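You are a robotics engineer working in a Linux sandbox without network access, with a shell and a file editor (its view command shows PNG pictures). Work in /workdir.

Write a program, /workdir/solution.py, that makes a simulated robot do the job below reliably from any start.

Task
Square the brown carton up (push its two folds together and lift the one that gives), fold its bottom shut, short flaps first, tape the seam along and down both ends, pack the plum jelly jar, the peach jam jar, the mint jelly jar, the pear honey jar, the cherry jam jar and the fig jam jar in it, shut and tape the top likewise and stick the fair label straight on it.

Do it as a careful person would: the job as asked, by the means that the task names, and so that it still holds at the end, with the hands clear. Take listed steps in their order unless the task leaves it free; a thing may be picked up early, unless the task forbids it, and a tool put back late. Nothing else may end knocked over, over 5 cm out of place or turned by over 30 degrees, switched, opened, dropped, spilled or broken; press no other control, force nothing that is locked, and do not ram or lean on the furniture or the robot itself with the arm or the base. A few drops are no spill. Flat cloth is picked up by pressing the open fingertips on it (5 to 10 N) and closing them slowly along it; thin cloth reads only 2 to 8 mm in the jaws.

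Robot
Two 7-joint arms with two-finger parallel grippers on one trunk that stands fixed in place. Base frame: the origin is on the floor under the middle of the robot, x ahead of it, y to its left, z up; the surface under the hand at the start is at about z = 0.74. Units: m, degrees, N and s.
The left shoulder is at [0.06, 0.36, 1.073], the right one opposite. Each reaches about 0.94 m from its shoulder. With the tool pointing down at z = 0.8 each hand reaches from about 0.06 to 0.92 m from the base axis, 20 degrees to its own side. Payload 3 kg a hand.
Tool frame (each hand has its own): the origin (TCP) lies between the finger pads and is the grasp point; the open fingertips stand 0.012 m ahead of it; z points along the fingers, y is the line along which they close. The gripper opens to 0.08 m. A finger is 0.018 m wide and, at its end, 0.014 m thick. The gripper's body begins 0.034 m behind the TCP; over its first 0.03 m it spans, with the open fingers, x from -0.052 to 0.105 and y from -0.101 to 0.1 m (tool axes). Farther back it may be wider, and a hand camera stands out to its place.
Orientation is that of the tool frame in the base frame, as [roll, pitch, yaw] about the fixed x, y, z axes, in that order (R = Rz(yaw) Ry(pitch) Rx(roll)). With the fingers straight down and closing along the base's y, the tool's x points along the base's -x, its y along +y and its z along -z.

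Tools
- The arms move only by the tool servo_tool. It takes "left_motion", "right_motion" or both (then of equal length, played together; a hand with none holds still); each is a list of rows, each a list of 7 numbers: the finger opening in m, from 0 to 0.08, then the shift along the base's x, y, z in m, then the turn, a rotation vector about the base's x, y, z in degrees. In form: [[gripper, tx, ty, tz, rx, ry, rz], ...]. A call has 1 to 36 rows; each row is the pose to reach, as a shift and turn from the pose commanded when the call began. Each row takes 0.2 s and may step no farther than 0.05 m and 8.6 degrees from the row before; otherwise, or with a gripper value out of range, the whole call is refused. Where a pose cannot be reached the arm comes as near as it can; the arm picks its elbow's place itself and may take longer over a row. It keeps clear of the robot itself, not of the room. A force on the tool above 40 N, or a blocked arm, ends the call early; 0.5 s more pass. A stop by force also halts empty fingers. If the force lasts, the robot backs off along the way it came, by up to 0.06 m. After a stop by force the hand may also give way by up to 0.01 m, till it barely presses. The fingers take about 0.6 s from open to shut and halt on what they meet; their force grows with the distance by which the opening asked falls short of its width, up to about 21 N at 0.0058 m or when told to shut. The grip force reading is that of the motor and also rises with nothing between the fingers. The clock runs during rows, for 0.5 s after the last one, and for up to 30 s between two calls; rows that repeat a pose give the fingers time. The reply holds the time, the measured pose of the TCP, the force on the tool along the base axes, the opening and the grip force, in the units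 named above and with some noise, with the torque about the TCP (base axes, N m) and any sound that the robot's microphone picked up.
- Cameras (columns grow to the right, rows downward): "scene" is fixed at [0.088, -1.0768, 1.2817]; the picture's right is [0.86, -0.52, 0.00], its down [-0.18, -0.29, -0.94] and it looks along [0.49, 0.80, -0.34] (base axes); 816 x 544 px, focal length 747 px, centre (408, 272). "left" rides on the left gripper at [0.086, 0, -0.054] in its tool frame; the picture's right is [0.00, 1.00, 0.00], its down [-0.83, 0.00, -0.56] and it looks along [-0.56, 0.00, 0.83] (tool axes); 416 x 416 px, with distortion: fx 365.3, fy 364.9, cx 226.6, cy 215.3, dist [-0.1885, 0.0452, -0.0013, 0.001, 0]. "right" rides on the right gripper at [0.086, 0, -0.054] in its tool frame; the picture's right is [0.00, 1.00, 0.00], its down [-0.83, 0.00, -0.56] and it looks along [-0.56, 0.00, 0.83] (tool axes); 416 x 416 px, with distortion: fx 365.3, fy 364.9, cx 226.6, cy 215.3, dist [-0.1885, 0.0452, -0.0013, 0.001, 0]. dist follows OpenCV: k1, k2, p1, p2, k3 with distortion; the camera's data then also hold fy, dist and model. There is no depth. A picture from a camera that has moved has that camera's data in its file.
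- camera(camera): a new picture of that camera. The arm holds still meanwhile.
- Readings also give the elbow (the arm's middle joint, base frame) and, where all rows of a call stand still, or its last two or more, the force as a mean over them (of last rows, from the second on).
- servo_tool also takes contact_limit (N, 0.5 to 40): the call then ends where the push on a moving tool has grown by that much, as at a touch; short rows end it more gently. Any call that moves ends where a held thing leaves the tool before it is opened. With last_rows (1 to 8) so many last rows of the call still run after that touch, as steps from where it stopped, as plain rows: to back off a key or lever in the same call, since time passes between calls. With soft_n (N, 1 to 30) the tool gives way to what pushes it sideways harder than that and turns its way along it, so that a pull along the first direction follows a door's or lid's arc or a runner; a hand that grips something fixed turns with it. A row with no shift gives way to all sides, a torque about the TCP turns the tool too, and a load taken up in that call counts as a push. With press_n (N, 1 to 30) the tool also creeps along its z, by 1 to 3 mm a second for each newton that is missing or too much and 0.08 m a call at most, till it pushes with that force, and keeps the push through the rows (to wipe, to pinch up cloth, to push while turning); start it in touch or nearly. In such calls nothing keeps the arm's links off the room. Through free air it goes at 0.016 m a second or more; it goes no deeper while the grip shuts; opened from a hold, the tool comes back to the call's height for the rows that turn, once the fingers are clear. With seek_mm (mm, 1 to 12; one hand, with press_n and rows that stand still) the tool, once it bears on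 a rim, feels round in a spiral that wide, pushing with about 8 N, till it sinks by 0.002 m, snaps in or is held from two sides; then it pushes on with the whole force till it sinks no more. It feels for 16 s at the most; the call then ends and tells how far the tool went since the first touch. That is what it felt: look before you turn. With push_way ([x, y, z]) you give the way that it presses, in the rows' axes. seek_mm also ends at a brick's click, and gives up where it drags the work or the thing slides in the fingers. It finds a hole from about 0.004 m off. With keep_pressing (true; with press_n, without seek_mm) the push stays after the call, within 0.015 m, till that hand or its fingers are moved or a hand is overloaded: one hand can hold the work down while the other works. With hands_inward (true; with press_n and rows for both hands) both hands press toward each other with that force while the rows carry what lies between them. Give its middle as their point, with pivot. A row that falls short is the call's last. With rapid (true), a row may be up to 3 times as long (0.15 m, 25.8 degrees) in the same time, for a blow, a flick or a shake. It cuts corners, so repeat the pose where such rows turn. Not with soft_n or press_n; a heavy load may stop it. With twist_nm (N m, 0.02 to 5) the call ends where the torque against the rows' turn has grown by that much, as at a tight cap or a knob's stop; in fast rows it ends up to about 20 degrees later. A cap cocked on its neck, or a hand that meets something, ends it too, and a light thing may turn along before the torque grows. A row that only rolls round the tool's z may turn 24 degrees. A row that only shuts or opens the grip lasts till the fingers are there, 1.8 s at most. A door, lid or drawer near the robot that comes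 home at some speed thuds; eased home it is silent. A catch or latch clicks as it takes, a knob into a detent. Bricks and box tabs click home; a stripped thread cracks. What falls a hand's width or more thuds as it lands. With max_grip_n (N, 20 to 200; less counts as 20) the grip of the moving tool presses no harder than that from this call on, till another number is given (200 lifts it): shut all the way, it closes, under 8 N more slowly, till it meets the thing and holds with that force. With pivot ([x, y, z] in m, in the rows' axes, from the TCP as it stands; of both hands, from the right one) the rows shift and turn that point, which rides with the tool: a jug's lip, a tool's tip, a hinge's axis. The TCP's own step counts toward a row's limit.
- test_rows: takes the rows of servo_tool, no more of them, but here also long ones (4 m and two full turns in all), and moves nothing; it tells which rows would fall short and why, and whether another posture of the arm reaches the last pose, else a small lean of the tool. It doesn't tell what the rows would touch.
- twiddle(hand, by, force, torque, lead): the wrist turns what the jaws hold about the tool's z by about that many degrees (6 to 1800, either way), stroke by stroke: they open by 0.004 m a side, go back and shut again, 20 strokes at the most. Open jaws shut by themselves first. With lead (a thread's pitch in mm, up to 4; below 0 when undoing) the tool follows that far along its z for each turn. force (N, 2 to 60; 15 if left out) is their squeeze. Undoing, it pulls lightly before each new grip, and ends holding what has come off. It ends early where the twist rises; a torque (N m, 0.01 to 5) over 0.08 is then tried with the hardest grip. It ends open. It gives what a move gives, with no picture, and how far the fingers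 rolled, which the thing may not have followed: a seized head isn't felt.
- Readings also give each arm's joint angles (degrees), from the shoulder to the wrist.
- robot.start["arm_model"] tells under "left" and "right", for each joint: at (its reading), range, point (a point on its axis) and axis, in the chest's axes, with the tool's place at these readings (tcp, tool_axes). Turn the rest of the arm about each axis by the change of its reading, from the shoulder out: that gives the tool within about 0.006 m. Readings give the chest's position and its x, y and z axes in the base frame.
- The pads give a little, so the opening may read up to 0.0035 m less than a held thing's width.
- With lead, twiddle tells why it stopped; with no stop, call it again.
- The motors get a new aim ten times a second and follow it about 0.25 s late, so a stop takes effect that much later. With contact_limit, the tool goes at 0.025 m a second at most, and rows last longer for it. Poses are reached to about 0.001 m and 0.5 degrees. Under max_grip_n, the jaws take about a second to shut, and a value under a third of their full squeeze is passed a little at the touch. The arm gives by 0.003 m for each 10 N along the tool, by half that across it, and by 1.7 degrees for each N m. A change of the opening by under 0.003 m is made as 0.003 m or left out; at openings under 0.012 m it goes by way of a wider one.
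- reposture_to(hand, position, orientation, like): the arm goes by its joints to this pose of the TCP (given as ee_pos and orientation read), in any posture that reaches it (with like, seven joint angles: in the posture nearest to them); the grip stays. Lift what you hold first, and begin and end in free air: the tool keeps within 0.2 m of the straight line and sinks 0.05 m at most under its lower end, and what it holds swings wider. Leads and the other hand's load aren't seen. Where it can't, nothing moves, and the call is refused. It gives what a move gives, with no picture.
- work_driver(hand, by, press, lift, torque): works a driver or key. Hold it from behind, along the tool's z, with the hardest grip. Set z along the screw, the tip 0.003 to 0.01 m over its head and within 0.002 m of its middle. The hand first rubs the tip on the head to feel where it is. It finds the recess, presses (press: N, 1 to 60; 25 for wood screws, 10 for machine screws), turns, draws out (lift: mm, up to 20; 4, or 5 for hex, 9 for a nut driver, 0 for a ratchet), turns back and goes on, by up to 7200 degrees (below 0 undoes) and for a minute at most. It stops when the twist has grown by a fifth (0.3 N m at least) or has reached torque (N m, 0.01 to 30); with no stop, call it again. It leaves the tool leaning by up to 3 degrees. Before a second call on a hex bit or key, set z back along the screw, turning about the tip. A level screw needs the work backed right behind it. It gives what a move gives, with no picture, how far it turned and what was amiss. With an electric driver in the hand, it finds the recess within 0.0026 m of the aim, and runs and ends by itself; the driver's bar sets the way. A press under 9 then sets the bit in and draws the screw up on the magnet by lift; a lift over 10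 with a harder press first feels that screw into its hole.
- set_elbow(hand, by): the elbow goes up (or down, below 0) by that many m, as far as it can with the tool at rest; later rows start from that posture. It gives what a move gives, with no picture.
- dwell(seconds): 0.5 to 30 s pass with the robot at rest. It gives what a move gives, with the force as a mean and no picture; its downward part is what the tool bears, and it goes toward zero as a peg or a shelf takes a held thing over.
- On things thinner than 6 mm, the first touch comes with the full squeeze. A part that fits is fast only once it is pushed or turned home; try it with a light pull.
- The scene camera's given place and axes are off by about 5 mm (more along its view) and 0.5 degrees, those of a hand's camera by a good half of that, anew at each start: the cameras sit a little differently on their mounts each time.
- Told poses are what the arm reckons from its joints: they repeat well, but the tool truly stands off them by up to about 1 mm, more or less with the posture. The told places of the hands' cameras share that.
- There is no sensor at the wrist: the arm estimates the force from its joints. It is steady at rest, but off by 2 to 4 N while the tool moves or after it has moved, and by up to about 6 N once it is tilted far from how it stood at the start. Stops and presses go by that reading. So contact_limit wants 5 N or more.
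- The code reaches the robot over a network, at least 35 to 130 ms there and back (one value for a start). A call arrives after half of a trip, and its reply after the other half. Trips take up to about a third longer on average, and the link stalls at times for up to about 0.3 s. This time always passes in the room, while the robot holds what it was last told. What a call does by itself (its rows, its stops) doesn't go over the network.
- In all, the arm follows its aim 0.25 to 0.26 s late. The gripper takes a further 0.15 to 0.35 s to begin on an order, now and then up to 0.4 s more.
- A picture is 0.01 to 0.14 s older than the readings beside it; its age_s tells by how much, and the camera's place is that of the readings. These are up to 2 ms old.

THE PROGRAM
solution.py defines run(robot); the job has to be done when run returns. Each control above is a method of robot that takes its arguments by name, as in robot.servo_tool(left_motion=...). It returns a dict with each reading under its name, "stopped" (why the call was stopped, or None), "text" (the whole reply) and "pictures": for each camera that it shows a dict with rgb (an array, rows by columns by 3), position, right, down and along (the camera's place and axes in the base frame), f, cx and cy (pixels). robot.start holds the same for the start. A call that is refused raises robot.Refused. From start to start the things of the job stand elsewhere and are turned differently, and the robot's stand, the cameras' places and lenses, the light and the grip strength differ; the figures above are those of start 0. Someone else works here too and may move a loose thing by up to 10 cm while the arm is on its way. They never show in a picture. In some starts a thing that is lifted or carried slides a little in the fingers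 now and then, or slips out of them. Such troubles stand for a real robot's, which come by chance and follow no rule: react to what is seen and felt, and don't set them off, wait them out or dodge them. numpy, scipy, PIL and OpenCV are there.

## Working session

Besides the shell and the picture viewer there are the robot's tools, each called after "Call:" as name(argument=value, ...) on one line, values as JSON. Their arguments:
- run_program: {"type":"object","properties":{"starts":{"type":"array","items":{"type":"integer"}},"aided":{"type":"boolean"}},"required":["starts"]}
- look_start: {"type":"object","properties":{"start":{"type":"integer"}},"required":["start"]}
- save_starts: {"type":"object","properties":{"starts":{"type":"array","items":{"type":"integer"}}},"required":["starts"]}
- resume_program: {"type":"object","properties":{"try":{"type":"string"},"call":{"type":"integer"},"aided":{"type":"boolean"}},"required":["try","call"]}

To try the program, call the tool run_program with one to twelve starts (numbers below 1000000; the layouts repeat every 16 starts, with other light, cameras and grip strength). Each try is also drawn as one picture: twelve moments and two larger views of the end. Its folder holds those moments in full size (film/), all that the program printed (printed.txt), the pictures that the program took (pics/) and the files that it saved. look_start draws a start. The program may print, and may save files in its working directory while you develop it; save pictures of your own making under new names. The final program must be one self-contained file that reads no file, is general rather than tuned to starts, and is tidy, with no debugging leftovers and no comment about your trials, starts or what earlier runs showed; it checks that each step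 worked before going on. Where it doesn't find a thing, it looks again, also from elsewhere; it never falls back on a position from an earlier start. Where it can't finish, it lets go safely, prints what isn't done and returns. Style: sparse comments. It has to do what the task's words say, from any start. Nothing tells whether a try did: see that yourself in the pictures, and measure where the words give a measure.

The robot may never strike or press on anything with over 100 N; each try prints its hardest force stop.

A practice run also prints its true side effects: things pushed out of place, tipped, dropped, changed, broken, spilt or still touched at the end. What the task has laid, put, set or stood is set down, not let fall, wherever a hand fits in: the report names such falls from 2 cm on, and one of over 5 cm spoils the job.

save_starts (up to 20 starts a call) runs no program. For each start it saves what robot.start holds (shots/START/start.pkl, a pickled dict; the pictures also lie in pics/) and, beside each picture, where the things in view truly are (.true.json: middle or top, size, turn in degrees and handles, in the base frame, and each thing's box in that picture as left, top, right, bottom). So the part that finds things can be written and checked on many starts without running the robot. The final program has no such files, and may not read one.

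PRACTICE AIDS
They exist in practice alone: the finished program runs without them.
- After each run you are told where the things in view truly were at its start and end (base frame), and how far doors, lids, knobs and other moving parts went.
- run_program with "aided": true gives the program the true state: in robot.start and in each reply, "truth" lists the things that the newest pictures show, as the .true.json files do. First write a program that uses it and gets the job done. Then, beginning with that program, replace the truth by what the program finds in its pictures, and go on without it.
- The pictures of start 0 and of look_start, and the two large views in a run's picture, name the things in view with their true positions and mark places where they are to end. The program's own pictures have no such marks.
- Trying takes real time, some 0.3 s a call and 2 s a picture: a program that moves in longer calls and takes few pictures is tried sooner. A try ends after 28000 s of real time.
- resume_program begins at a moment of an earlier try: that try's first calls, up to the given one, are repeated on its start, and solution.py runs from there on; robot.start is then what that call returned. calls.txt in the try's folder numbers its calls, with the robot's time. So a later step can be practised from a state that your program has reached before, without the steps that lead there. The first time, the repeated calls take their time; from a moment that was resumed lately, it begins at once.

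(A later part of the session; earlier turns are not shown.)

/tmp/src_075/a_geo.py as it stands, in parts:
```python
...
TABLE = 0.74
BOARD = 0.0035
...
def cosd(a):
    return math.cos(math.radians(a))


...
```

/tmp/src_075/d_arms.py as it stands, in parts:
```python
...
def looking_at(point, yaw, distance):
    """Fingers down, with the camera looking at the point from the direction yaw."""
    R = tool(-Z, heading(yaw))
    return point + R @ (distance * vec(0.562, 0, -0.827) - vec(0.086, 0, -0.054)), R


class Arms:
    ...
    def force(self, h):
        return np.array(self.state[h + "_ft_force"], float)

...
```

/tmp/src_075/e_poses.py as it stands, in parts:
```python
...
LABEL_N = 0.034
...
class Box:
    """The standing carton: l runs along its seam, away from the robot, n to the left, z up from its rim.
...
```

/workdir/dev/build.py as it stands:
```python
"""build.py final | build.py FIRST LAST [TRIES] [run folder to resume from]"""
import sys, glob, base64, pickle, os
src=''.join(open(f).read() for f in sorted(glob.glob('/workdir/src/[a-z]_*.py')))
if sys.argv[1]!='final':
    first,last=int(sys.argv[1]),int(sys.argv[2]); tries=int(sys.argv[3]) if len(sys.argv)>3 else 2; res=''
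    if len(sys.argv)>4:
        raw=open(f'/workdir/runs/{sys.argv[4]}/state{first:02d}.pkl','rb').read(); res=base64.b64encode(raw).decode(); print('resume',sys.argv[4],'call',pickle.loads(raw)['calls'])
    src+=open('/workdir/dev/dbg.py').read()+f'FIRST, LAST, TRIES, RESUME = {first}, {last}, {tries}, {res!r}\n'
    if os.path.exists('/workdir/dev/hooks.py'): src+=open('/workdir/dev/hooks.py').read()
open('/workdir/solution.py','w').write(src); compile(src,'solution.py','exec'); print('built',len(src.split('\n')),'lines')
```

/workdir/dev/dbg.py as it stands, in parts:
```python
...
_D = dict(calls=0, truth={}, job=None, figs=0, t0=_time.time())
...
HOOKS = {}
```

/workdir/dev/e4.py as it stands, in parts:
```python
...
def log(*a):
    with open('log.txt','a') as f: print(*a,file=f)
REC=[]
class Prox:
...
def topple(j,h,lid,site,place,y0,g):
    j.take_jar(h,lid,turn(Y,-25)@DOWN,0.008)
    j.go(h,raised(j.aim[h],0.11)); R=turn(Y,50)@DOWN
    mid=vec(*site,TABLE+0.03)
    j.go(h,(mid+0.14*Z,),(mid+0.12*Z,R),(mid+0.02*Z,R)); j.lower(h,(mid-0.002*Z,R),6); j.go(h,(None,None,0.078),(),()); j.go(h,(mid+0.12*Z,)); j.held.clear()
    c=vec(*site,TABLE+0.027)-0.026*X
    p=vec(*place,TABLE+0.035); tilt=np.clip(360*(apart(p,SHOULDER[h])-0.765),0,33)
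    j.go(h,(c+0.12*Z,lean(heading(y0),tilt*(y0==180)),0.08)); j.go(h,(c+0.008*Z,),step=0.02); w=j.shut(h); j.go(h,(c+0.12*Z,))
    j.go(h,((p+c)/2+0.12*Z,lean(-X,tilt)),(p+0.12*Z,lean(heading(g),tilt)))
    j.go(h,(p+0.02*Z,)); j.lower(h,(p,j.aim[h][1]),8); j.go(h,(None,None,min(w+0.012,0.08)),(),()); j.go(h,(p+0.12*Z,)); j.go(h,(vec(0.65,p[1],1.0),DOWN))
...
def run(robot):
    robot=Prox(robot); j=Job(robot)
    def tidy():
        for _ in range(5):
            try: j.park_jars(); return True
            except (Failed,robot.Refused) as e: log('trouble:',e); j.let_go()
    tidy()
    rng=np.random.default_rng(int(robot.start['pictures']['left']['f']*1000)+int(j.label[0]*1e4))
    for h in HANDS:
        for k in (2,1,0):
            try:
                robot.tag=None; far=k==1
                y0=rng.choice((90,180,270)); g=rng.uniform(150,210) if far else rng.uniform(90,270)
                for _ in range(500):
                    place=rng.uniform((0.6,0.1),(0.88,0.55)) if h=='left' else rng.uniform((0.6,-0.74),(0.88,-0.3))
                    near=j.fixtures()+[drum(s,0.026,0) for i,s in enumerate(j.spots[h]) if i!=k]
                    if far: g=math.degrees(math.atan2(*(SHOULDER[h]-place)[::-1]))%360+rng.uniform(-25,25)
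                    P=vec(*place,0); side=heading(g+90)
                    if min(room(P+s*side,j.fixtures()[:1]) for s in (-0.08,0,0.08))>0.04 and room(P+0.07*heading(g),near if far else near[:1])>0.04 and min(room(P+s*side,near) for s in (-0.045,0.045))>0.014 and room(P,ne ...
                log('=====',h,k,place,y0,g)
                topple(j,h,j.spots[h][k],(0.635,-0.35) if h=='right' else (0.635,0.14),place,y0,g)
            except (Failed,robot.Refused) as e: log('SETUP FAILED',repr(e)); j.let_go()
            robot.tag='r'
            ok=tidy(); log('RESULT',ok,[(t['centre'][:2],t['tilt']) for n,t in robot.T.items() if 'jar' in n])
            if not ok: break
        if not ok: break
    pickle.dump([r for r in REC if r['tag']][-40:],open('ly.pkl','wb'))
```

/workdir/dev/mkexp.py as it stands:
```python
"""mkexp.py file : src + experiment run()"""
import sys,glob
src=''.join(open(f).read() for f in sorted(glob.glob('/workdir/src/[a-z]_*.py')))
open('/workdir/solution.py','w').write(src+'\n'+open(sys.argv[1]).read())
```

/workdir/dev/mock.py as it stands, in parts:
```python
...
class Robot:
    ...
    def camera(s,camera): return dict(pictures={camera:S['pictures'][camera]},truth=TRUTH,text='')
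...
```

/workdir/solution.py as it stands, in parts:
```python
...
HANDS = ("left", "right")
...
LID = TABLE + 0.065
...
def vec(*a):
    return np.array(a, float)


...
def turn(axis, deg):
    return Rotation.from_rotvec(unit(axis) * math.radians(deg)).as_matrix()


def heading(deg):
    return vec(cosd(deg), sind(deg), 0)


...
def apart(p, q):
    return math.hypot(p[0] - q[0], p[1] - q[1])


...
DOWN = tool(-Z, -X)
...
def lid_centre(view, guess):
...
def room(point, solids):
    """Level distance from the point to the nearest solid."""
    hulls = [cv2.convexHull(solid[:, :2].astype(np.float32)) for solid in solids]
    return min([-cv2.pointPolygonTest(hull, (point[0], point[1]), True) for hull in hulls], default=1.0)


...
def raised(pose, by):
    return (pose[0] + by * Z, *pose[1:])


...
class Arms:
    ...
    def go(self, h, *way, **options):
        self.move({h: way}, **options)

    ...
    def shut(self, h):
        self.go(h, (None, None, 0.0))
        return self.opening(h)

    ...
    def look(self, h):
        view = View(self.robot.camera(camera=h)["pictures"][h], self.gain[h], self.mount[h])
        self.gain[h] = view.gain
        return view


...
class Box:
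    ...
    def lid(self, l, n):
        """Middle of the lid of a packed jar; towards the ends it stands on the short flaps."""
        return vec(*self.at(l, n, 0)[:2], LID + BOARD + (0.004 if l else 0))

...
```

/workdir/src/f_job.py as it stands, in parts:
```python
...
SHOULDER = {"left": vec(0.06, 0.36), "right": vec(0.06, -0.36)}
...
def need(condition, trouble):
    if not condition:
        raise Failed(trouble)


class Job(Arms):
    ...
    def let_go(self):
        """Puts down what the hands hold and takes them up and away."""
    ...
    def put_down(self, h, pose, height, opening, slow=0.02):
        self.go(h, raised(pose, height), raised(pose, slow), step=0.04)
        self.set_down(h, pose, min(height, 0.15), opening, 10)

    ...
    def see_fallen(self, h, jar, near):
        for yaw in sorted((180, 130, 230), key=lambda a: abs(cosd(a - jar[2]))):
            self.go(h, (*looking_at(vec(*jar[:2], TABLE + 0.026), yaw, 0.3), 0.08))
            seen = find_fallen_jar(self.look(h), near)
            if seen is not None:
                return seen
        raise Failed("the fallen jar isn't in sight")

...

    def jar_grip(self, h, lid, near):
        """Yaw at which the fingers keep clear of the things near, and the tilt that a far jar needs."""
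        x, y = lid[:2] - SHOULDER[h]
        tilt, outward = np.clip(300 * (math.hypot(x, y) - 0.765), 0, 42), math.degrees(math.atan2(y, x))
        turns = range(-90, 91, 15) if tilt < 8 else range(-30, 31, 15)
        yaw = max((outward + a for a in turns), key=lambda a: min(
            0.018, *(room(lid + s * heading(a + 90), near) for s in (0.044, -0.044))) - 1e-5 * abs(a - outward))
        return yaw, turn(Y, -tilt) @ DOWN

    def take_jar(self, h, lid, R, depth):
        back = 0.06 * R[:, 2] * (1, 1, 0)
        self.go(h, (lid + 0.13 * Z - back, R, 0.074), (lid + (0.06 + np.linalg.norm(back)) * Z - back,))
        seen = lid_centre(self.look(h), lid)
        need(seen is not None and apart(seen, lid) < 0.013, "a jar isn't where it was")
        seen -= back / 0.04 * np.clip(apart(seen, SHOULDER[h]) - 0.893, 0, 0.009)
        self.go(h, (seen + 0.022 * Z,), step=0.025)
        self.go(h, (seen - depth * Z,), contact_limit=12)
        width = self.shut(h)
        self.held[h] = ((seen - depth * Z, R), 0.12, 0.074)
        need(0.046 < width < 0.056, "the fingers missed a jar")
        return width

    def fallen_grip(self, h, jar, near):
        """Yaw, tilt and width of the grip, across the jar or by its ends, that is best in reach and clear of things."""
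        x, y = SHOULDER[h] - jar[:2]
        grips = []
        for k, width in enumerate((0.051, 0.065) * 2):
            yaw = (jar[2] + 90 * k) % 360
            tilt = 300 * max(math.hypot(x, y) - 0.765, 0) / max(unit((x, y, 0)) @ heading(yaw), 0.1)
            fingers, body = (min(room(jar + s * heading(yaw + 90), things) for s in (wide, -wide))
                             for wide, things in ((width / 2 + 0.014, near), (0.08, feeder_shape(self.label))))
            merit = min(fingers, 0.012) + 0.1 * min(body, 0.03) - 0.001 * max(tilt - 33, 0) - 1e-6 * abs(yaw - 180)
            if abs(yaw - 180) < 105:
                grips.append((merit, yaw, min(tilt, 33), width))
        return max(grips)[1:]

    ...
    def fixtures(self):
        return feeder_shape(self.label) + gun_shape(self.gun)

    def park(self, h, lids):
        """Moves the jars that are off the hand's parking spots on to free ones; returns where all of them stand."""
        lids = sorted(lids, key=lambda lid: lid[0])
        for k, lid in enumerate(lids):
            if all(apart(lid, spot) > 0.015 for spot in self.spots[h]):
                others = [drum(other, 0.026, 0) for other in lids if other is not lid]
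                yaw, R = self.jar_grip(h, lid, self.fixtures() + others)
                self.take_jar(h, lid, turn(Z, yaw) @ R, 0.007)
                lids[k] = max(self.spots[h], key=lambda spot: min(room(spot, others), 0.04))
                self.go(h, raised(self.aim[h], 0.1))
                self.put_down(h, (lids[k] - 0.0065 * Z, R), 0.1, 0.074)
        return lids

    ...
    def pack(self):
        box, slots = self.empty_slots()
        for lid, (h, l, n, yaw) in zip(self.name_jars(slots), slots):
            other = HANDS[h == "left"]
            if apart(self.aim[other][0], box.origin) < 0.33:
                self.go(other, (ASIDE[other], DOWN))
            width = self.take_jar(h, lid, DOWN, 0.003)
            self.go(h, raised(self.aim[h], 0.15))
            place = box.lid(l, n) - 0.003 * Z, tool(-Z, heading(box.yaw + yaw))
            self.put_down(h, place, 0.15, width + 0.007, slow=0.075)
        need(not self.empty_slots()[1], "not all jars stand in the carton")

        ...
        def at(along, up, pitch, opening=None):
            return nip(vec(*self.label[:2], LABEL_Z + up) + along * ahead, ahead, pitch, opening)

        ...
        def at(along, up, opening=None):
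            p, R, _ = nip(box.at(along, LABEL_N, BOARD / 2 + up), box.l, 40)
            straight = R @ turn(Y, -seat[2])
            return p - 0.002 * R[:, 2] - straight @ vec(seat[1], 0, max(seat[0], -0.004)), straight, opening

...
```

```bash
cd /workdir && python - <<'E'
p='src/f_job.py'; s=open(p).read()
a=s.index("    def jar_grip("); b=s.index("    def fallen_grip(")
s=s[:a]+'''    def jar_grip(self, h, lid, near):
        """Yaw at which the fingers keep clear of the things near; a far jar is taken with a tilt, by the fingertips."""
        x, y = lid[:2] - SHOULDER[h]
        reach, outward = math.hypot(x, y), math.degrees(math.atan2(y, x))
        need(reach < 0.925, "a jar stands out of reach")
        tilt = np.clip(300 * (reach - 0.765), 0, 42)
        turns = range(-90, 91, 15) if tilt < 8 else range(-30, 31, 15)
        yaw = max((outward + a for a in turns), key=lambda a: min(
            0.018, *(room(lid + s * heading(a + 90), near) for s in (0.044, -0.044))) - 1e-5 * abs(a - outward))
        return turn(Z, yaw), turn(Y, -tilt) @ DOWN, vec(-np.clip(reach - 0.894, 0, 0.021), 0, -0.007)

    def take_jar(self, h, lid, R, offset):
        back = 0.06 * R[:, 2] * (1, 1, 0)
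        self.go(h, (lid + 0.13 * Z - back, R, 0.074), (lid + (0.06 + np.linalg.norm(back)) * Z - back,))
        seen = lid_centre(self.look(h), lid)
        need(seen is not None and apart(seen, lid) < 0.013, "a jar isn't where it was")
        self.go(h, (seen + offset * (1, 1, 0) + 0.022 * Z,), step=0.025)
        self.go(h, (seen + offset,), contact_limit=12)
        width = self.shut(h)
        self.held[h] = ((seen + offset, R), 0.12, 0.074)
        need(0.046 < width < 0.056, "the fingers missed a jar")
        return width

'''+s[b:]
old='''                yaw, R = self.jar_grip(h, lid, self.fixtures() + others)
                self.take_jar(h, lid, turn(Z, yaw) @ R, 0.007)
'''
new='''                yaw, R, offset = self.jar_grip(h, lid, self.fixtures() + others)
                self.take_jar(h, lid, yaw @ R, yaw @ offset)
'''
assert old in s; s=s.replace(old,new)
old="(lids[k] - 0.0065 * Z, R)"; assert old in s; s=s.replace(old,"(lids[k] + offset + 0.0005 * Z, R)")
old="self.take_jar(h, lid, DOWN, 0.003)"; assert old in s; s=s.replace(old,"self.take_jar(h, lid, DOWN, -0.003 * Z)")
open(p,'w').write(s)
p='dev/e4.py'; s=open(p).read()
s=s.replace("turn(Y,-25)@DOWN,0.008)","turn(Y,-25)@DOWN,-0.008*Z)")
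s=s.replace("""    rng=np.random""","""    for h,d in zip(HANDS,(0.915,0.912)):
        try:
            R=turn(Y,-42)@DOWN; off=vec(-0.02,0,-0.007)
            a=max((-12,-8,0,8) if h=='left' else (0,4),key=lambda a:min(0.11,*(room(vec(*SHOULDER[h],0)+r*heading(a),j.fixtures()) for r in (0.8,0.86,0.91))))
            j.take_jar(h,j.spots[h][2],R,off); j.go(h,raised(j.aim[h],0.12)); Y_=turn(Z,a)
            j.put_down(h,(vec(*SHOULDER[h],LID)+d*heading(a)+Y_@off,Y_@R),0.1,0.074); j.go(h,(vec(0.65,j.aim[h][0][1],1.05),DOWN))
        except (Failed,robot.Refused) as e: log('FAR SETUP FAILED',repr(e)); j.let_go()
    robot.tag='r'; robot.camera(camera='scene'); REC.pop()
    log('FAR',[(t['centre'][:2],round(min(apart(t['centre'],s) for s in SHOULDER.values()),3)) for n,t in robot.T.items() if 'jar' in n])
    log('RESULT',tidy(),[(t['centre'][:2],t['tilt']) for n,t in robot.T.items() if 'jar' in n])
    rng=np.random""")
s=s.replace("for k in (2,1,0):","for k in (2,1):")
open(p,'w').write(s)
E
python dev/mkexp.py dev/e4.py && python -c "compile(open('solution.py').read(),'s','exec')"
```

```text
(no output)
```

Call:
run_program(starts=[0,5,6,4], aided=true)

```text
start 0: the program ran to its end; ended at 785 s after 531 calls; force stops 0; side effects: none; picture: runs/078_start0/film.png
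truly, at the start (base frame, m): brown carton middle [0.719, 0.002, 0.742], turned -93.0 degrees; plum jelly jar middle [0.672, 0.185, 0.772], turned -42.0 degrees; brown carton inside top [0.679, 0.004, 0.816], turned -93.0 degrees; peach jam jar middle [0.768, 0.168, 0.772], turned -33.0 degrees; mint jelly jar middle [0.875, 0.124, 0.772], turned -79.0 degrees; pear honey jar middle [0.666, -0.368, 0.772], turned -82.0 degrees; cherry jam jar middle [0.765, -0.307, 0.772], turned -82.0 degrees; fig jam jar middle [0.758, -0.384, 0.772], turned -98.0 degrees; fair label middle [0.89, 0.277, 0.815], turned -66.0 degrees; brown carton right bottom flap middle [0.632, -0.171, 0.744], turned to -0.0 degrees (shut 90.0, open 0.0); brown carton back bottom flap middle [0.63, -0.139, 0.751], turned to 0.0 degrees (shut 90.0, open 0.0); brown carton left bottom flap middle [0.642, 0.039, 0.748], turned to 0.0 degrees (shut 90.0, open 0.0); brown carton right wall middle [0.711, -0.175, 0.744], turned to 2.0 degrees (shut 90.0, open 0.0); brown carton left wall middle [0.72, 0.035, 0.748], turned to 2.0 degrees (shut 90.0, open 0.0); brown carton back wall middle [0.712, -0.142, 0.751], turned to 178.0 degrees (shut 90.0, open 0.0); label feeder middle [0.92, 0.29, 0.777], turned -66.0 degrees
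truly, at the end (base frame, m): brown carton middle [0.719, 0.002, 0.742], turned -93.0 degrees; plum jelly jar middle [0.756, 0.525, 0.772], turned -30.0 degrees; brown carton inside top [0.679, 0.004, 0.816], turned -93.0 degrees; peach jam jar middle [0.682, 0.521, 0.772], turned -169.0 degrees; mint jelly jar middle [0.601, 0.52, 0.772], turned 127.0 degrees; pear honey jar middle [0.747, -0.72, 0.772], turned -81.0 degrees; cherry jam jar middle [0.598, -0.72, 0.772], turned 169.0 degrees; fig jam jar middle [0.671, -0.721, 0.772], turned -98.0 degrees; fair label middle [0.89, 0.277, 0.815], turned -66.0 degrees; red tape gun middle [0.729, -0.516, 0.769], turned -7.0 degrees
truly, parts that move: brown carton right bottom flap turns from 90 (shut) to 0 (open) degrees: -0 at the start, -0 to -0 on the way, -0 at the end; brown carton back bottom flap turns from 90 (shut) to 0 (open) degrees: 0 at the start, 0 to 0 on the way, 0 at the end; brown carton left bottom flap turns from 90 (shut) to 0 (open) degrees: 0 at the start, 0 to 0.4 on the way, 0.4 at the end; brown carton right wall turns from 90 (shut) to 0 (open) degrees: 2 at the start, 2 to 2 on the way, 2 at the end; brown carton left wall turns from 90 (shut) to 0 (open) degrees: 2 at the start, 2 to 2 on the way, 2 at the end; brown carton back wall turns from 90 (shut) to 0 (open) degrees: 178 at the start, 178 to 178 on the way, 178 at the end; brown carton right top flap turns from 90 (shut) to 0 (open) degrees: -0 at the start, -0 to -0 on the way, -0 at the end; brown carton back top flap turns from 90 (shut) to 0 (open) degrees: 0 at the start, 0 to 0 on the way, 0 at the end

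start 5: the program ran to its end; ended at 867 s after 572 calls; force stops 0; side effects: none; picture: runs/078_start5/film.png
truly, at the start (base frame, m): brown carton middle [0.68, -0.084, 0.742], turned -64.0 degrees; plum jelly jar middle [0.613, 0.165, 0.772], turned -62.0 degrees; brown carton inside top [0.645, -0.101, 0.816], turned -64.0 degrees; peach jam jar middle [0.698, 0.151, 0.772], turned -18.0 degrees; mint jelly jar middle [0.903, 0.121, 0.772], turned -97.0 degrees; pear honey jar middle [0.609, -0.306, 0.772], turned -130.0 degrees; cherry jam jar middle [0.739, -0.365, 0.772], turned -91.0 degrees; fig jam jar middle [0.857, -0.365, 0.772], turned -139.0 degrees; fair label middle [0.878, 0.289, 0.815], turned -111.0 degrees; brown carton left top flap middle [0.737, -0.02, 0.748], turned to 0.0 degrees (shut 90.0, open 0.0); brown carton left wall middle [0.666, -0.054, 0.748], turned to 2.0 degrees (shut 90.0, open 0.0); brown carton front bottom flap middle [0.606, -0.119, 0.742], turned to 0.0 degrees (shut 90.0, open 0.0); brown carton left bottom flap middle [0.595, -0.088, 0.748], turned to 0.0 degrees (shut 90.0, open 0.0); brown carton back bottom flap middle [0.669, -0.25, 0.751], turned to 0.0 degrees (shut 90.0, open 0.0); brown carton front top flap middle [0.755, -0.048, 0.742], turned to 0.0 degrees (shut 90.0, open 0.0); label feeder middle [0.909, 0.277, 0.777], turned -111.0 degrees
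truly, at the end (base frame, m): brown carton middle [0.68, -0.084, 0.742], turned -64.0 degrees; plum jelly jar middle [0.756, 0.52, 0.772], turned -42.0 degrees; brown carton inside top [0.645, -0.101, 0.816], turned -64.0 degrees; peach jam jar middle [0.675, 0.52, 0.772], turned -105.0 degrees; mint jelly jar middle [0.596, 0.52, 0.772], turned 50.0 degrees; pear honey jar middle [0.744, -0.723, 0.772], turned -137.0 degrees; cherry jam jar middle [0.668, -0.721, 0.772], turned 145.0 degrees; fig jam jar middle [0.593, -0.721, 0.772], turned 67.0 degrees; fair label middle [0.878, 0.289, 0.815], turned -111.0 degrees; red tape gun middle [0.841, -0.496, 0.769], turned -4.0 degrees
truly, parts that move: brown carton left top flap turns from 90 (shut) to 0 (open) degrees: 0 at the start, 0 to 0 on the way, 0 at the end; brown carton left wall turns from 90 (shut) to 0 (open) degrees: 2 at the start, 2 to 2 on the way, 2 at the end; brown carton front bottom flap turns from 90 (shut) to 0 (open) degrees: 0 at the start, 0 to 0 on the way, 0 at the end; brown carton left bottom flap turns from 90 (shut) to 0 (open) degrees: 0 at the start, 0 to 0 on the way, 0 at the end; brown carton back bottom flap turns from 90 (shut) to 0 (open) degrees: 0 at the start, 0 to 0 on the way, 0 at the end; brown carton front top flap turns from 90 (shut) to 0 (open) degrees: 0 at the start, 0 to 0 on the way, 0 at the end; brown carton back wall turns from 90 (shut) to 0 (open) degrees: 178 at the start, 178 to 178 on the way, 178 at the end; brown carton back top flap turns from 90 (shut) to 0 (open) degrees: 0 at the start, 0 to 0 on the way, 0 at the end

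start 6: the program ran to its end; ended at 657 s after 476 calls; force stops 0; side effects: none; picture: runs/078_start6/film.png
truly, at the start (base frame, m): brown carton middle [0.735, -0.014, 0.742], turned -110.0 degrees; plum jelly jar middle [0.658, 0.165, 0.772], turned -35.0 degrees; brown carton inside top [0.698, -0.001, 0.816], turned -110.0 degrees; peach jam jar middle [0.758, 0.156, 0.772], turned -46.0 degrees; mint jelly jar middle [0.859, 0.127, 0.772], turned -89.0 degrees; pear honey jar middle [0.667, -0.365, 0.772], turned -140.0 degrees; cherry jam jar middle [0.748, -0.32, 0.772], turned -87.0 degrees; fig jam jar middle [0.861, -0.343, 0.772], turned -101.0 degrees; fair label middle [0.795, 0.29, 0.815], turned -72.0 degrees; label feeder middle [0.827, 0.3, 0.777], turned -72.0 degrees; brown carton left bottom flap middle [0.673, 0.043, 0.748], turned to 0.0 degrees (shut 90.0, open 0.0); brown carton front bottom flap middle [0.658, 0.014, 0.742], turned to 0.0 degrees (shut 90.0, open 0.0); brown carton right bottom flap middle [0.6, -0.154, 0.744], turned to -0.0 degrees (shut 90.0, open 0.0); brown carton back bottom flap middle [0.608, -0.122, 0.751], turned to 0.0 degrees (shut 90.0, open 0.0); brown carton left wall middle [0.747, 0.016, 0.748], turned to 2.0 degrees (shut 90.0, open 0.0); brown carton right wall middle [0.674, -0.181, 0.744], turned to 2.0 degrees (shut 90.0, open 0.0)
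truly, at the end (base frame, m): brown carton middle [0.735, -0.014, 0.742], turned -110.0 degrees; plum jelly jar middle [0.761, 0.526, 0.772], turned -25.0 degrees; brown carton inside top [0.698, -0.001, 0.816], turned -110.0 degrees; peach jam jar middle [0.866, 0.126, 0.766], turned -121.0 degrees; mint jelly jar middle [0.602, 0.52, 0.772], turned 98.0 degrees; pear honey jar middle [0.745, -0.72, 0.772], turned -140.0 degrees; cherry jam jar middle [0.669, -0.72, 0.772], turned -90.0 degrees; fig jam jar middle [0.594, -0.721, 0.772], turned -102.0 degrees; fair label middle [0.795, 0.29, 0.815], turned -72.0 degrees; label feeder middle [0.827, 0.3, 0.777], turned -72.0 degrees; red tape gun middle [0.823, -0.511, 0.769], turned -4.0 degrees
truly, parts that move: brown carton left bottom flap turns from 90 (shut) to 0 (open) degrees: 0 at the start, 0 to 0 on the way, 0 at the end; brown carton front bottom flap turns from 90 (shut) to 0 (open) degrees: 0 at the start, 0 to 0 on the way, 0 at the end; brown carton right bottom flap turns from 90 (shut) to 0 (open) degrees: -0 at the start, -0 to -0 on the way, -0 at the end; brown carton back bottom flap turns from 90 (shut) to 0 (open) degrees: 0 at the start, 0 to 0 on the way, 0 at the end; brown carton left wall turns from 90 (shut) to 0 (open) degrees: 2 at the start, 2 to 2 on the way, 2 at the end; brown carton right wall turns from 90 (shut) to 0 (open) degrees: 2 at the start, 2 to 2 on the way, 2 at the end; brown carton back wall turns from 90 (shut) to 0 (open) degrees: 178 at the start, 178 to 178 on the way, 178 at the end; brown carton back top flap turns from 90 (shut) to 0 (open) degrees: 0 at the start, 0 to 0 on the way, 0 at the end

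start 4: the program ran to its end; ended at 941 s after 657 calls; force stops 0; side effects: none; picture: runs/078_start4/film.png
truly, at the start (base frame, m): brown carton middle [0.756, -0.048, 0.742], turned -83.0 degrees; plum jelly jar middle [0.643, 0.13, 0.772], turned -72.0 degrees; brown carton inside top [0.717, -0.053, 0.816], turned -83.0 degrees; peach jam jar middle [0.735, 0.136, 0.772], turned -49.0 degrees; mint jelly jar middle [0.846, 0.131, 0.772], turned -64.0 degrees; pear honey jar middle [0.632, -0.333, 0.772], turned -85.0 degrees; cherry jam jar middle [0.734, -0.339, 0.772], turned -129.0 degrees; fig jam jar middle [0.84, -0.372, 0.772], turned -98.0 degrees; fair label middle [0.774, 0.278, 0.815], turned -71.0 degrees; brown carton back bottom flap middle [0.692, -0.202, 0.751], turned to 0.0 degrees (shut 90.0, open 0.0); brown carton right bottom flap middle [0.7, -0.234, 0.744], turned to -0.0 degrees (shut 90.0, open 0.0); brown carton front bottom flap middle [0.674, -0.058, 0.742], turned to 0.0 degrees (shut 90.0, open 0.0); brown carton back wall middle [0.774, -0.191, 0.751], turned to 178.0 degrees (shut 90.0, open 0.0); brown carton left bottom flap middle [0.674, -0.025, 0.748], turned to 0.0 degrees (shut 90.0, open 0.0); brown carton left wall middle [0.752, -0.015, 0.748], turned to 2.0 degrees (shut 90.0, open 0.0); label feeder middle [0.805, 0.289, 0.777], turned -71.0 degrees
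truly, at the end (base frame, m): brown carton middle [0.756, -0.048, 0.742], turned -83.0 degrees; plum jelly jar middle [0.764, 0.521, 0.772], turned -51.0 degrees; brown carton inside top [0.717, -0.053, 0.816], turned -83.0 degrees; peach jam jar middle [0.685, 0.521, 0.772], turned 149.0 degrees; mint jelly jar middle [0.604, 0.521, 0.772], turned 146.0 degrees; pear honey jar middle [0.744, -0.72, 0.772], turned -87.0 degrees; cherry jam jar middle [0.852, -0.629, 0.766], turned -101.0 degrees; fig jam jar middle [0.594, -0.72, 0.772], turned 77.0 degrees; fair label middle [0.774, 0.278, 0.815], turned -71.0 degrees; red tape gun middle [0.758, -0.495, 0.769], turned 0.0 degrees; label feeder middle [0.805, 0.289, 0.777], turned -71.0 degrees; brown carton right bottom flap middle [0.7, -0.234, 0.744], turned to -0.0 degrees (shut 90.0, open 0.0); brown carton back bottom flap middle [0.692, -0.202, 0.751], turned to 0.0 degrees (shut 90.0, open 0.0)
truly, parts that move: brown carton back bottom flap turns from 90 (shut) to 0 (open) degrees: 0 at the start, 0 to 0 on the way, 0 at the end; brown carton right bottom flap turns from 90 (shut) to 0 (open) degrees: -0 at the start, -0 to -0 on the way, -0 at the end; brown carton front bottom flap turns from 90 (shut) to 0 (open) degrees: 0 at the start, 0 to 0 on the way, 0 at the end; brown carton back wall turns from 90 (shut) to 0 (open) degrees: 178 at the start, 178 to 178 on the way, 178 at the end; brown carton left bottom flap turns from 90 (shut) to 0 (open) degrees: 0 at the start, 0 to 0 on the way, 0 at the end; brown carton left wall turns from 90 (shut) to 0 (open) degrees: 2 at the start, 2 to 2 on the way, 2 at the end; brown carton back top flap turns from 90 (shut) to 0 (open) degrees: 0 at the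 start, 0 to 0 on the way, 0 at the end; brown carton left top flap turns from 90 (shut) to 0 (open) degrees: 0 at the start, 0 to 0 on the way, 0 at the end
```

```bash
cd /workdir && for d in runs/078_*; do echo $d; grep -v '^  #' $d/log.txt | sed 's/np.float64//g; s/the commanded pose.*//' | uniq -c | cut -c5-200; done
```

```text
runs/078_start0
  1 trouble: stopped in row 1 (left hand): the force on the tool changed by as much as was asked; 
  1 FAR SETUP FAILED Failed('left hand out of reach, approached as far as the arm can: row 1 (row 1: joint 6 at its end (1 is at the shoulder); short by 0.024 m and 0.0 degrees)')
  1 FAR [([0.762, 0.52], 0.72), ([0.681, 0.52], 0.641), ([0.603, 0.52], 0.566), ([0.747, -0.72], 0.776), ([0.972, -0.36], 0.912), ([0.672, -0.72], 0.71)]
  1 RESULT True [([0.762, 0.52], 0), ([0.681, 0.52], 0), ([0.603, 0.52], 0), ([0.747, -0.72], 0), ([0.594, -0.719], 0), ([0.672, -0.72], 0)]
  1 ===== left 2 [0.8058 0.4585] 270 100.86971274372306
  1    found [  0.8008   0.4592 190.4929]
  1    found [  0.8024   0.4595 190.4692]
  1    grip ((190.46921612909338), (0.0), 0.051) [([0.805, 0.459, 0.765], 191.0)]
  1 trouble: something is in the way
  1    found [  0.8009   0.4591 190.5042]
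  1    found [  0.8016   0.4606 190.4454]
  1    grip ((190.44535944623735), (0.0), 0.051) [([0.805, 0.459, 0.765], 191.0)]
  1    found [  0.6296   0.3717 179.8693]
  1 trouble: a jar had fallen over
  1 RESULT True [([0.756, 0.525], 0), ([0.681, 0.52], 0), ([0.601, 0.52], 0), ([0.747, -0.72], 0), ([0.594, -0.719], 0), ([0.672, -0.72], 0)]
  1 ===== left 1 [0.8703 0.4651] 180 179.65139080576535
  1    found [0.8746 0.4622 0.362 ]
  1    found [0.8752 0.4639 0.209 ]
  1    grip ((180.2090184903702), (17.176045475322013), 0.051) [([0.878, 0.463, 0.766], 179.0)]
  1    found [  0.6265   0.3672 270.3873]
  1    grip ((180.3873331900412), (0.0), 0.065) [([0.629, 0.367, 0.765], 89.0)]
  1    found [  0.6255   0.3693 180.3068]
  1 trouble: a jar had fallen over
  1 RESULT True [([0.756, 0.525], 0), ([0.682, 0.521], 0), ([0.601, 0.52], 0), ([0.747, -0.72], 0), ([0.594, -0.719], 0), ([0.672, -0.72], 0)]
  1 ===== right 2 [ 0.6387 -0.6507] 270 234.21311170451892
  3    found None
  1    found [  0.627   -0.6625 320.3762]
  1    found [  0.6269  -0.6672 320.5612]
  1    grip ((140.56123982093436), (0.0), 0.051) [([0.629, -0.666, 0.766], -35.0)]
  1    found [  0.6258  -0.3603 270.0804]
  1    grip ((180.08037496487998), (0.0), 0.065) [([0.628, -0.361, 0.766], -87.0)]
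  1    found [  0.6296  -0.3493 180.7543]
  1 trouble: a jar had fallen over
  1 RESULT True [([0.756, 0.525], 0), ([0.682, 0.521], 0), ([0.601, 0.52], 0), ([0.747, -0.72], 0), ([0.598, -0.72], 0), ([0.672, -0.72], 0)]
  1 ===== right 1 [ 0.8436 -0.6875] 270 144.7755467137395
  1 SETUP FAILED Failed('stopped in row 3 (right hand): the held thing left the tool; 
  1 RESULT True [([0.756, 0.525], 0), ([0.682, 0.521], 0), ([0.601, 0.52], 0), ([0.747, -0.72], 0), ([0.598, -0.72], 0), ([0.671, -0.721], 0)]
runs/078_start4
  1 trouble: a jar isn't where it was
  1 FAR SETUP FAILED Failed('the fingers missed a jar')
  1 FAR [([0.764, 0.521], 0.722), ([0.685, 0.521], 0.645), ([0.621, 0.522], 0.584), ([0.744, -0.72], 0.773), ([0.669, -0.719], 0.707), ([0.97, -0.297], 0.912)]
  1 RESULT True [([0.764, 0.521], 0), ([0.685, 0.521], 0), ([0.604, 0.521], 0), ([0.744, -0.72], 0), ([0.669, -0.719], 0), ([0.598, -0.721], 0)]
  1 ===== left 2 [0.6656 0.4457] 180 269.2643688786312
  1    found [ 0.6584  0.4528 90.046 ]
  1    found [ 0.6598  0.4547 89.5006]
  1    grip ((269.50063189694873), (0.0), 0.051) [([0.664, 0.452, 0.766], 89.0)]
  1    found [  0.6244   0.3755 270.0328]
  1    grip ((180.03281932670075), (0.0), 0.065) [([0.631, 0.373, 0.766], 270.0)]
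  1    found [  0.6277   0.3814 179.874 ]
  1 trouble: a jar had fallen over
  1 RESULT True [([0.764, 0.521], 0), ([0.685, 0.521], 0), ([0.604, 0.521], 0), ([0.744, -0.72], 0), ([0.669, -0.719], 0), ([0.598, -0.721], 0)]
  1 ===== left 1 [0.8591 0.123 ] 180 167.60633395414845
  1    found [  0.8588   0.1247 349.0226]
  1    found [  0.8629   0.1208 349.4872]
  1    grip ((169.48719125019556), (21.946448367646763), 0.051) [([0.867, 0.123, 0.766], -13.0)]
  1    found [  0.6224   0.1599 269.2537]
  1    grip ((179.2537202710157), (0.0), 0.065) [([0.629, 0.157, 0.766], 268.0)]
  1    found [  0.6275   0.1499 179.8432]
  1 trouble: a jar had fallen over
  1 RESULT True [([0.764, 0.521], 0), ([0.685, 0.521], 0), ([0.604, 0.521], 0), ([0.744, -0.72], 0), ([0.669, -0.719], 0), ([0.598, -0.721], 0)]
  1 ===== right 2 [ 0.7231 -0.6409] 180 246.40212622838186
  1    found None
  1    found [ 0.7241 -0.6396 70.3334]
  1    found [ 0.7262 -0.6372 69.6847]
  1    grip ((159.68474572417813), (0.0), 0.065) [([0.725, -0.636, 0.766], 67.0)]
  1    found [  0.6288  -0.3635 178.5898]
  1 trouble: a jar had fallen over
  1 RESULT True [([0.764, 0.521], 0), ([0.685, 0.521], 0), ([0.604, 0.521], 0), ([0.744, -0.72], 0), ([0.669, -0.719], 0), ([0.594, -0.72], 0)]
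  1 ===== right 1 [ 0.8449 -0.6278] 180 170.67176233900307
  1    found None
  1    found [  0.8487  -0.6312 349.7466]
  1 trouble: right hand out of reach, approached as far as the arm can: row 9 (row 9: the arm is stretched; short by 0.009 m and 1.0 degrees)
  1    found None
  1    found [  0.8487  -0.6312 349.6493]
  1 trouble: right hand out of reach, approached as far as the arm can: row 9 (row 9: the arm is stretched; short by 0.01 m and 1.0 degrees)
  1    found None
  1    found [  0.8487  -0.6313 349.5792]
  1 trouble: right hand out of reach, approached as far as the arm can: row 9 (row 9: the arm is stretched; short by 0.008 m and 1.0 degrees)
  1    found None
  1    found [  0.8489  -0.6328 350.3863]
  1 trouble: right hand out of reach, approached as far as the arm can: row 9 (row 9: the arm is stretched; short by 0.01 m and 1.0 degrees)
  1    found None
  1    found [  0.8487  -0.6313 349.6414]
  1 trouble: right hand out of reach, approached as far as the arm can: row 9 (row 9: the arm is stretched; short by 0.008 m and 1.0 degrees)
  1 RESULT None [([0.764, 0.521], 0), ([0.685, 0.521], 0), ([0.604, 0.521], 0), ([0.744, -0.72], 0), ([0.852, -0.629], 90), ([0.594, -0.72], 0)]
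runs/078_start5
  1 FAR SETUP FAILED Failed('left hand out of reach, approached as far as the arm can: row 1 (row 1: joint 6 at its end (1 is at the shoulder); short by 0.024 m and 0.0 degrees)')
  1 FAR [([0.756, 0.52], 0.714), ([0.676, 0.519], 0.636), ([0.597, 0.52], 0.56), ([0.743, -0.72], 0.772), ([0.669, -0.721], 0.708), ([0.943, -0.301], 0.885)]
  1 RESULT True [([0.756, 0.52], 0), ([0.676, 0.519], 0), ([0.597, 0.52], 0), ([0.743, -0.72], 0), ([0.669, -0.721], 0), ([0.595, -0.72], 0)]
  1 ===== left 2 [0.8084 0.3829] 90 156.44638661797964
  1    found [ 0.7968  0.3909 69.4904]
  1    found [ 0.7972  0.3888 69.8861]
  1    grip ((159.88612371724588), (0.0), 0.065) [([0.794, 0.39, 0.766], 67.0)]
  1    found [  0.633    0.3595 179.4252]
  1 trouble: a jar had fallen over
  1 RESULT True [([0.756, 0.52], 0), ([0.676, 0.519], 0), ([0.596, 0.52], 0), ([0.743, -0.72], 0), ([0.669, -0.721], 0), ([0.595, -0.72], 0)]
  1 ===== left 1 [0.8548 0.1025] 90 179.72454361692832
  1    found [ 0.8646  0.1007 90.0864]
  1    found [ 0.8657  0.1027 90.1904]
  1    grip ((180.19042287722482), (25.46275401176033), 0.065) [([0.861, 0.102, 0.766], 90.0)]
  1    found [  0.6332   0.172  179.9459]
  1 trouble: a jar had fallen over
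  1 RESULT True [([0.756, 0.52], 0), ([0.675, 0.52], 0), ([0.596, 0.52], 0), ([0.743, -0.72], 0), ([0.669, -0.721], 0), ([0.595, -0.72], 0)]
  1 ===== right 2 [ 0.7986 -0.4296] 180 188.62277479206176
  1    found None
  1    found [ 0.8071 -0.4263  9.8786]
  1    found [ 0.8071 -0.4267  9.1965]
  1    grip ((189.19650190869052), (0.0), 0.051) [([0.807, -0.427, 0.766], 8.0)]
  1    found [  0.6369  -0.3987 270.4028]
  1    grip ((180.40284475825524), (0.0), 0.065) [([0.632, -0.401, 0.766], 269.0)]
  1    found [  0.6314  -0.3978 179.8882]
  1 trouble: a jar had fallen over
  1 RESULT True [([0.756, 0.52], 0), ([0.675, 0.52], 0), ([0.596, 0.52], 0), ([0.743, -0.72], 0), ([0.669, -0.721], 0), ([0.593, -0.721], 0)]
  1 ===== right 1 [ 0.8624 -0.6669] 270 183.3650089699111
  1    found None
  1    found [  0.867   -0.6671 279.4465]
  1    found [  0.8672  -0.6648 278.4091]
  1    grip ((188.40911869322645), 33, 0.065) [([0.864, -0.668, 0.766], -87.0)]
  1 trouble: something is in the way
  1    found None
  1    found [  0.8672  -0.667  279.4149]
  1    found [  0.8672  -0.6649 278.5069]
  1    grip ((188.50689614873193), 33, 0.065) [([0.864, -0.668, 0.766], -87.0)]
  1    found [  0.6348  -0.5385 179.7252]
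  1    grip ((179.72520742990704), (0.0), 0.051) [([0.631, -0.54, 0.766], 177.0)]
  1    found [  0.6286  -0.5603 179.0989]
  1 trouble: a jar had fallen over
  1 RESULT True [([0.756, 0.52], 0), ([0.675, 0.52], 0), ([0.596, 0.52], 0), ([0.744, -0.723], 0), ([0.668, -0.721], 0), ([0.593, -0.721], 0)]
runs/078_start6
  1 trouble: the fingers missed a jar
  1 FAR SETUP FAILED Failed('left hand out of reach, approached as far as the arm can: row 1 (row 1: joint 6 at its end (1 is at the shoulder); short by 0.021 m and 0.0 degrees)')
  1 FAR [([0.761, 0.521], 0.719), ([0.681, 0.522], 0.642), ([0.6, 0.522], 0.564), ([0.745, -0.72], 0.774), ([0.669, -0.72], 0.707), ([0.962, -0.297], 0.904)]
  1 RESULT True [([0.761, 0.521], 0), ([0.681, 0.522], 0), ([0.6, 0.522], 0), ([0.745, -0.72], 0), ([0.669, -0.72], 0), ([0.594, -0.721], 0)]
  1 ===== left 2 [0.7386 0.4552] 90 119.81879859124861
  1    found [ 0.7302  0.4627 29.7872]
  1    found [ 0.7307  0.4662 30.2951]
  1    grip ((120.2950864208201), (0.0), 0.065) [([0.733, 0.465, 0.765], 29.0)]
  1    found [  0.6301   0.3726 179.7533]
  1 trouble: stopped in row 1 (left hand): the held thing left the tool; 
  1    found [  0.6092   0.3862 180.5476]
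  1    found [  0.6083   0.3866 179.6434]
  1    grip ((179.64340771149702), (0.0), 0.051) [([0.609, 0.387, 0.766], 182.0)]
  1    found [  0.6303   0.3704 180.3321]
  1 trouble: a jar had fallen over
  1 RESULT True [([0.761, 0.526], 0), ([0.681, 0.522], 0), ([0.601, 0.52], 0), ([0.745, -0.72], 0), ([0.669, -0.72], 0), ([0.594, -0.721], 0)]
  1 ===== left 1 [0.8604 0.1286] 180 148.83538797670116
  1    found [  0.866    0.1275 329.7357]
  1 trouble: left hand out of reach, approached as far as the arm can: row 10 (row 10: the arm is stretched; short by 0.01 m and 1.0 degrees)
  1    found [  0.8659   0.1276 329.796 ]
  1 trouble: left hand out of reach, approached as far as the arm can: row 10 (row 10: the arm is stretched; short by 0.009 m and 1.0 degrees)
  1    found [  0.8659   0.1276 329.7763]
  1 trouble: left hand out of reach, approached as far as the arm can: row 10 (row 10: the arm is stretched; short by 0.01 m and 1.0 degrees)
  1    found [  0.8659   0.1275 329.9493]
  1 trouble: left hand out of reach, approached as far as the arm can: row 10 (row 10: the arm is stretched; short by 0.01 m and 1.0 degrees)
  1    found [  0.8659   0.1276 329.7749]
  1 trouble: left hand out of reach, approached as far as the arm can: row 10 (row 10: the arm is stretched; short by 0.01 m and 1.0 degrees)
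  1 RESULT None [([0.761, 0.526], 0), ([0.866, 0.126], 90), ([0.602, 0.52], 0), ([0.745, -0.72], 0), ([0.669, -0.72], 0), ([0.594, -0.721], 0)]
```

```bash
cd /workdir && python - <<'E'
p='src/f_job.py'; s=open(p).read()
old='''        for yaw in sorted((180, 130, 230), key=lambda a: abs(cosd(a - jar[2]))):
            self.go(h, (*looking_at(vec(*jar[:2], TABLE + 0.026), yaw, 0.3), 0.08))
'''
new='''        for yaw in sorted((180, 130, 230), key=lambda a: abs(cosd(a - jar[2]))):
            p, R = looking_at(vec(*jar[:2], TABLE + 0.026), yaw, 0.3)
            self.go(h, (p - 1.3 * max(apart(p, SHOULDER[h]) - 0.77, 0) * X, R, 0.08))
'''
assert old in s; open(p,'w').write(s.replace(old,new))
E
cat > dev/hooks.py <<'E'
def _drag(job):
    box=Box(job.standing,True); T=_D['truth']
    def st():
        job.go('right',looking_at(box.at(0,LABEL_N,0),180,0.3)); job.look('right'); return np.r_[T['fair label']['centre'],T['fair label']['yaw'],T['carton']['centre'],T['carton']['yaw']]
    a=st(); p=box.at(0.0,LABEL_N,BOARD/2+0.012); R=turn(Z,box.yaw)@DOWN
    job.go('right',(p+0.03*Z,R,0.0),(p+0.005*Z,)); job.go('right',(p-0.002*Z,),step=0.002); f=job.force('right')
    job.go('right',(p-0.002*Z+0.015*box.l,),step=0.002); f2=job.force('right'); job.go('right',(p+0.05*Z+0.015*box.l,R,0.08))
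    log('DRAG',f,f2,(st()-a).round(3))
HOOKS[12]=_drag
E
python dev/build.py 0 12 12; cat dev/brief.py
```

```text
built 1583 lines
"""brief.py RUN... : troubles, sounds and the last lines of dev logs"""
import sys,re,glob
for pat in sys.argv[1:]:
  for d in sorted(glob.glob('/workdir/runs/'+pat+'*')):
    L=open(d+'/log.txt').read().split('\n'); print('##',d.split('/')[-1],[l for l in L if l.startswith('===')][-1][4:])
    for i,l in enumerate(L):
        if l.startswith('!!!') or 'thud' in l or 'REFUSED' in l or 'leant' in l or 'SLID' in l or 'MOVED' in l:
            j=max(k for k in range(i) if L[k].startswith('#')); print('  ',re.sub(r' [a-z]{2,3}:-?\d+','',L[j])[:170]); print('     ',l[:200])
```

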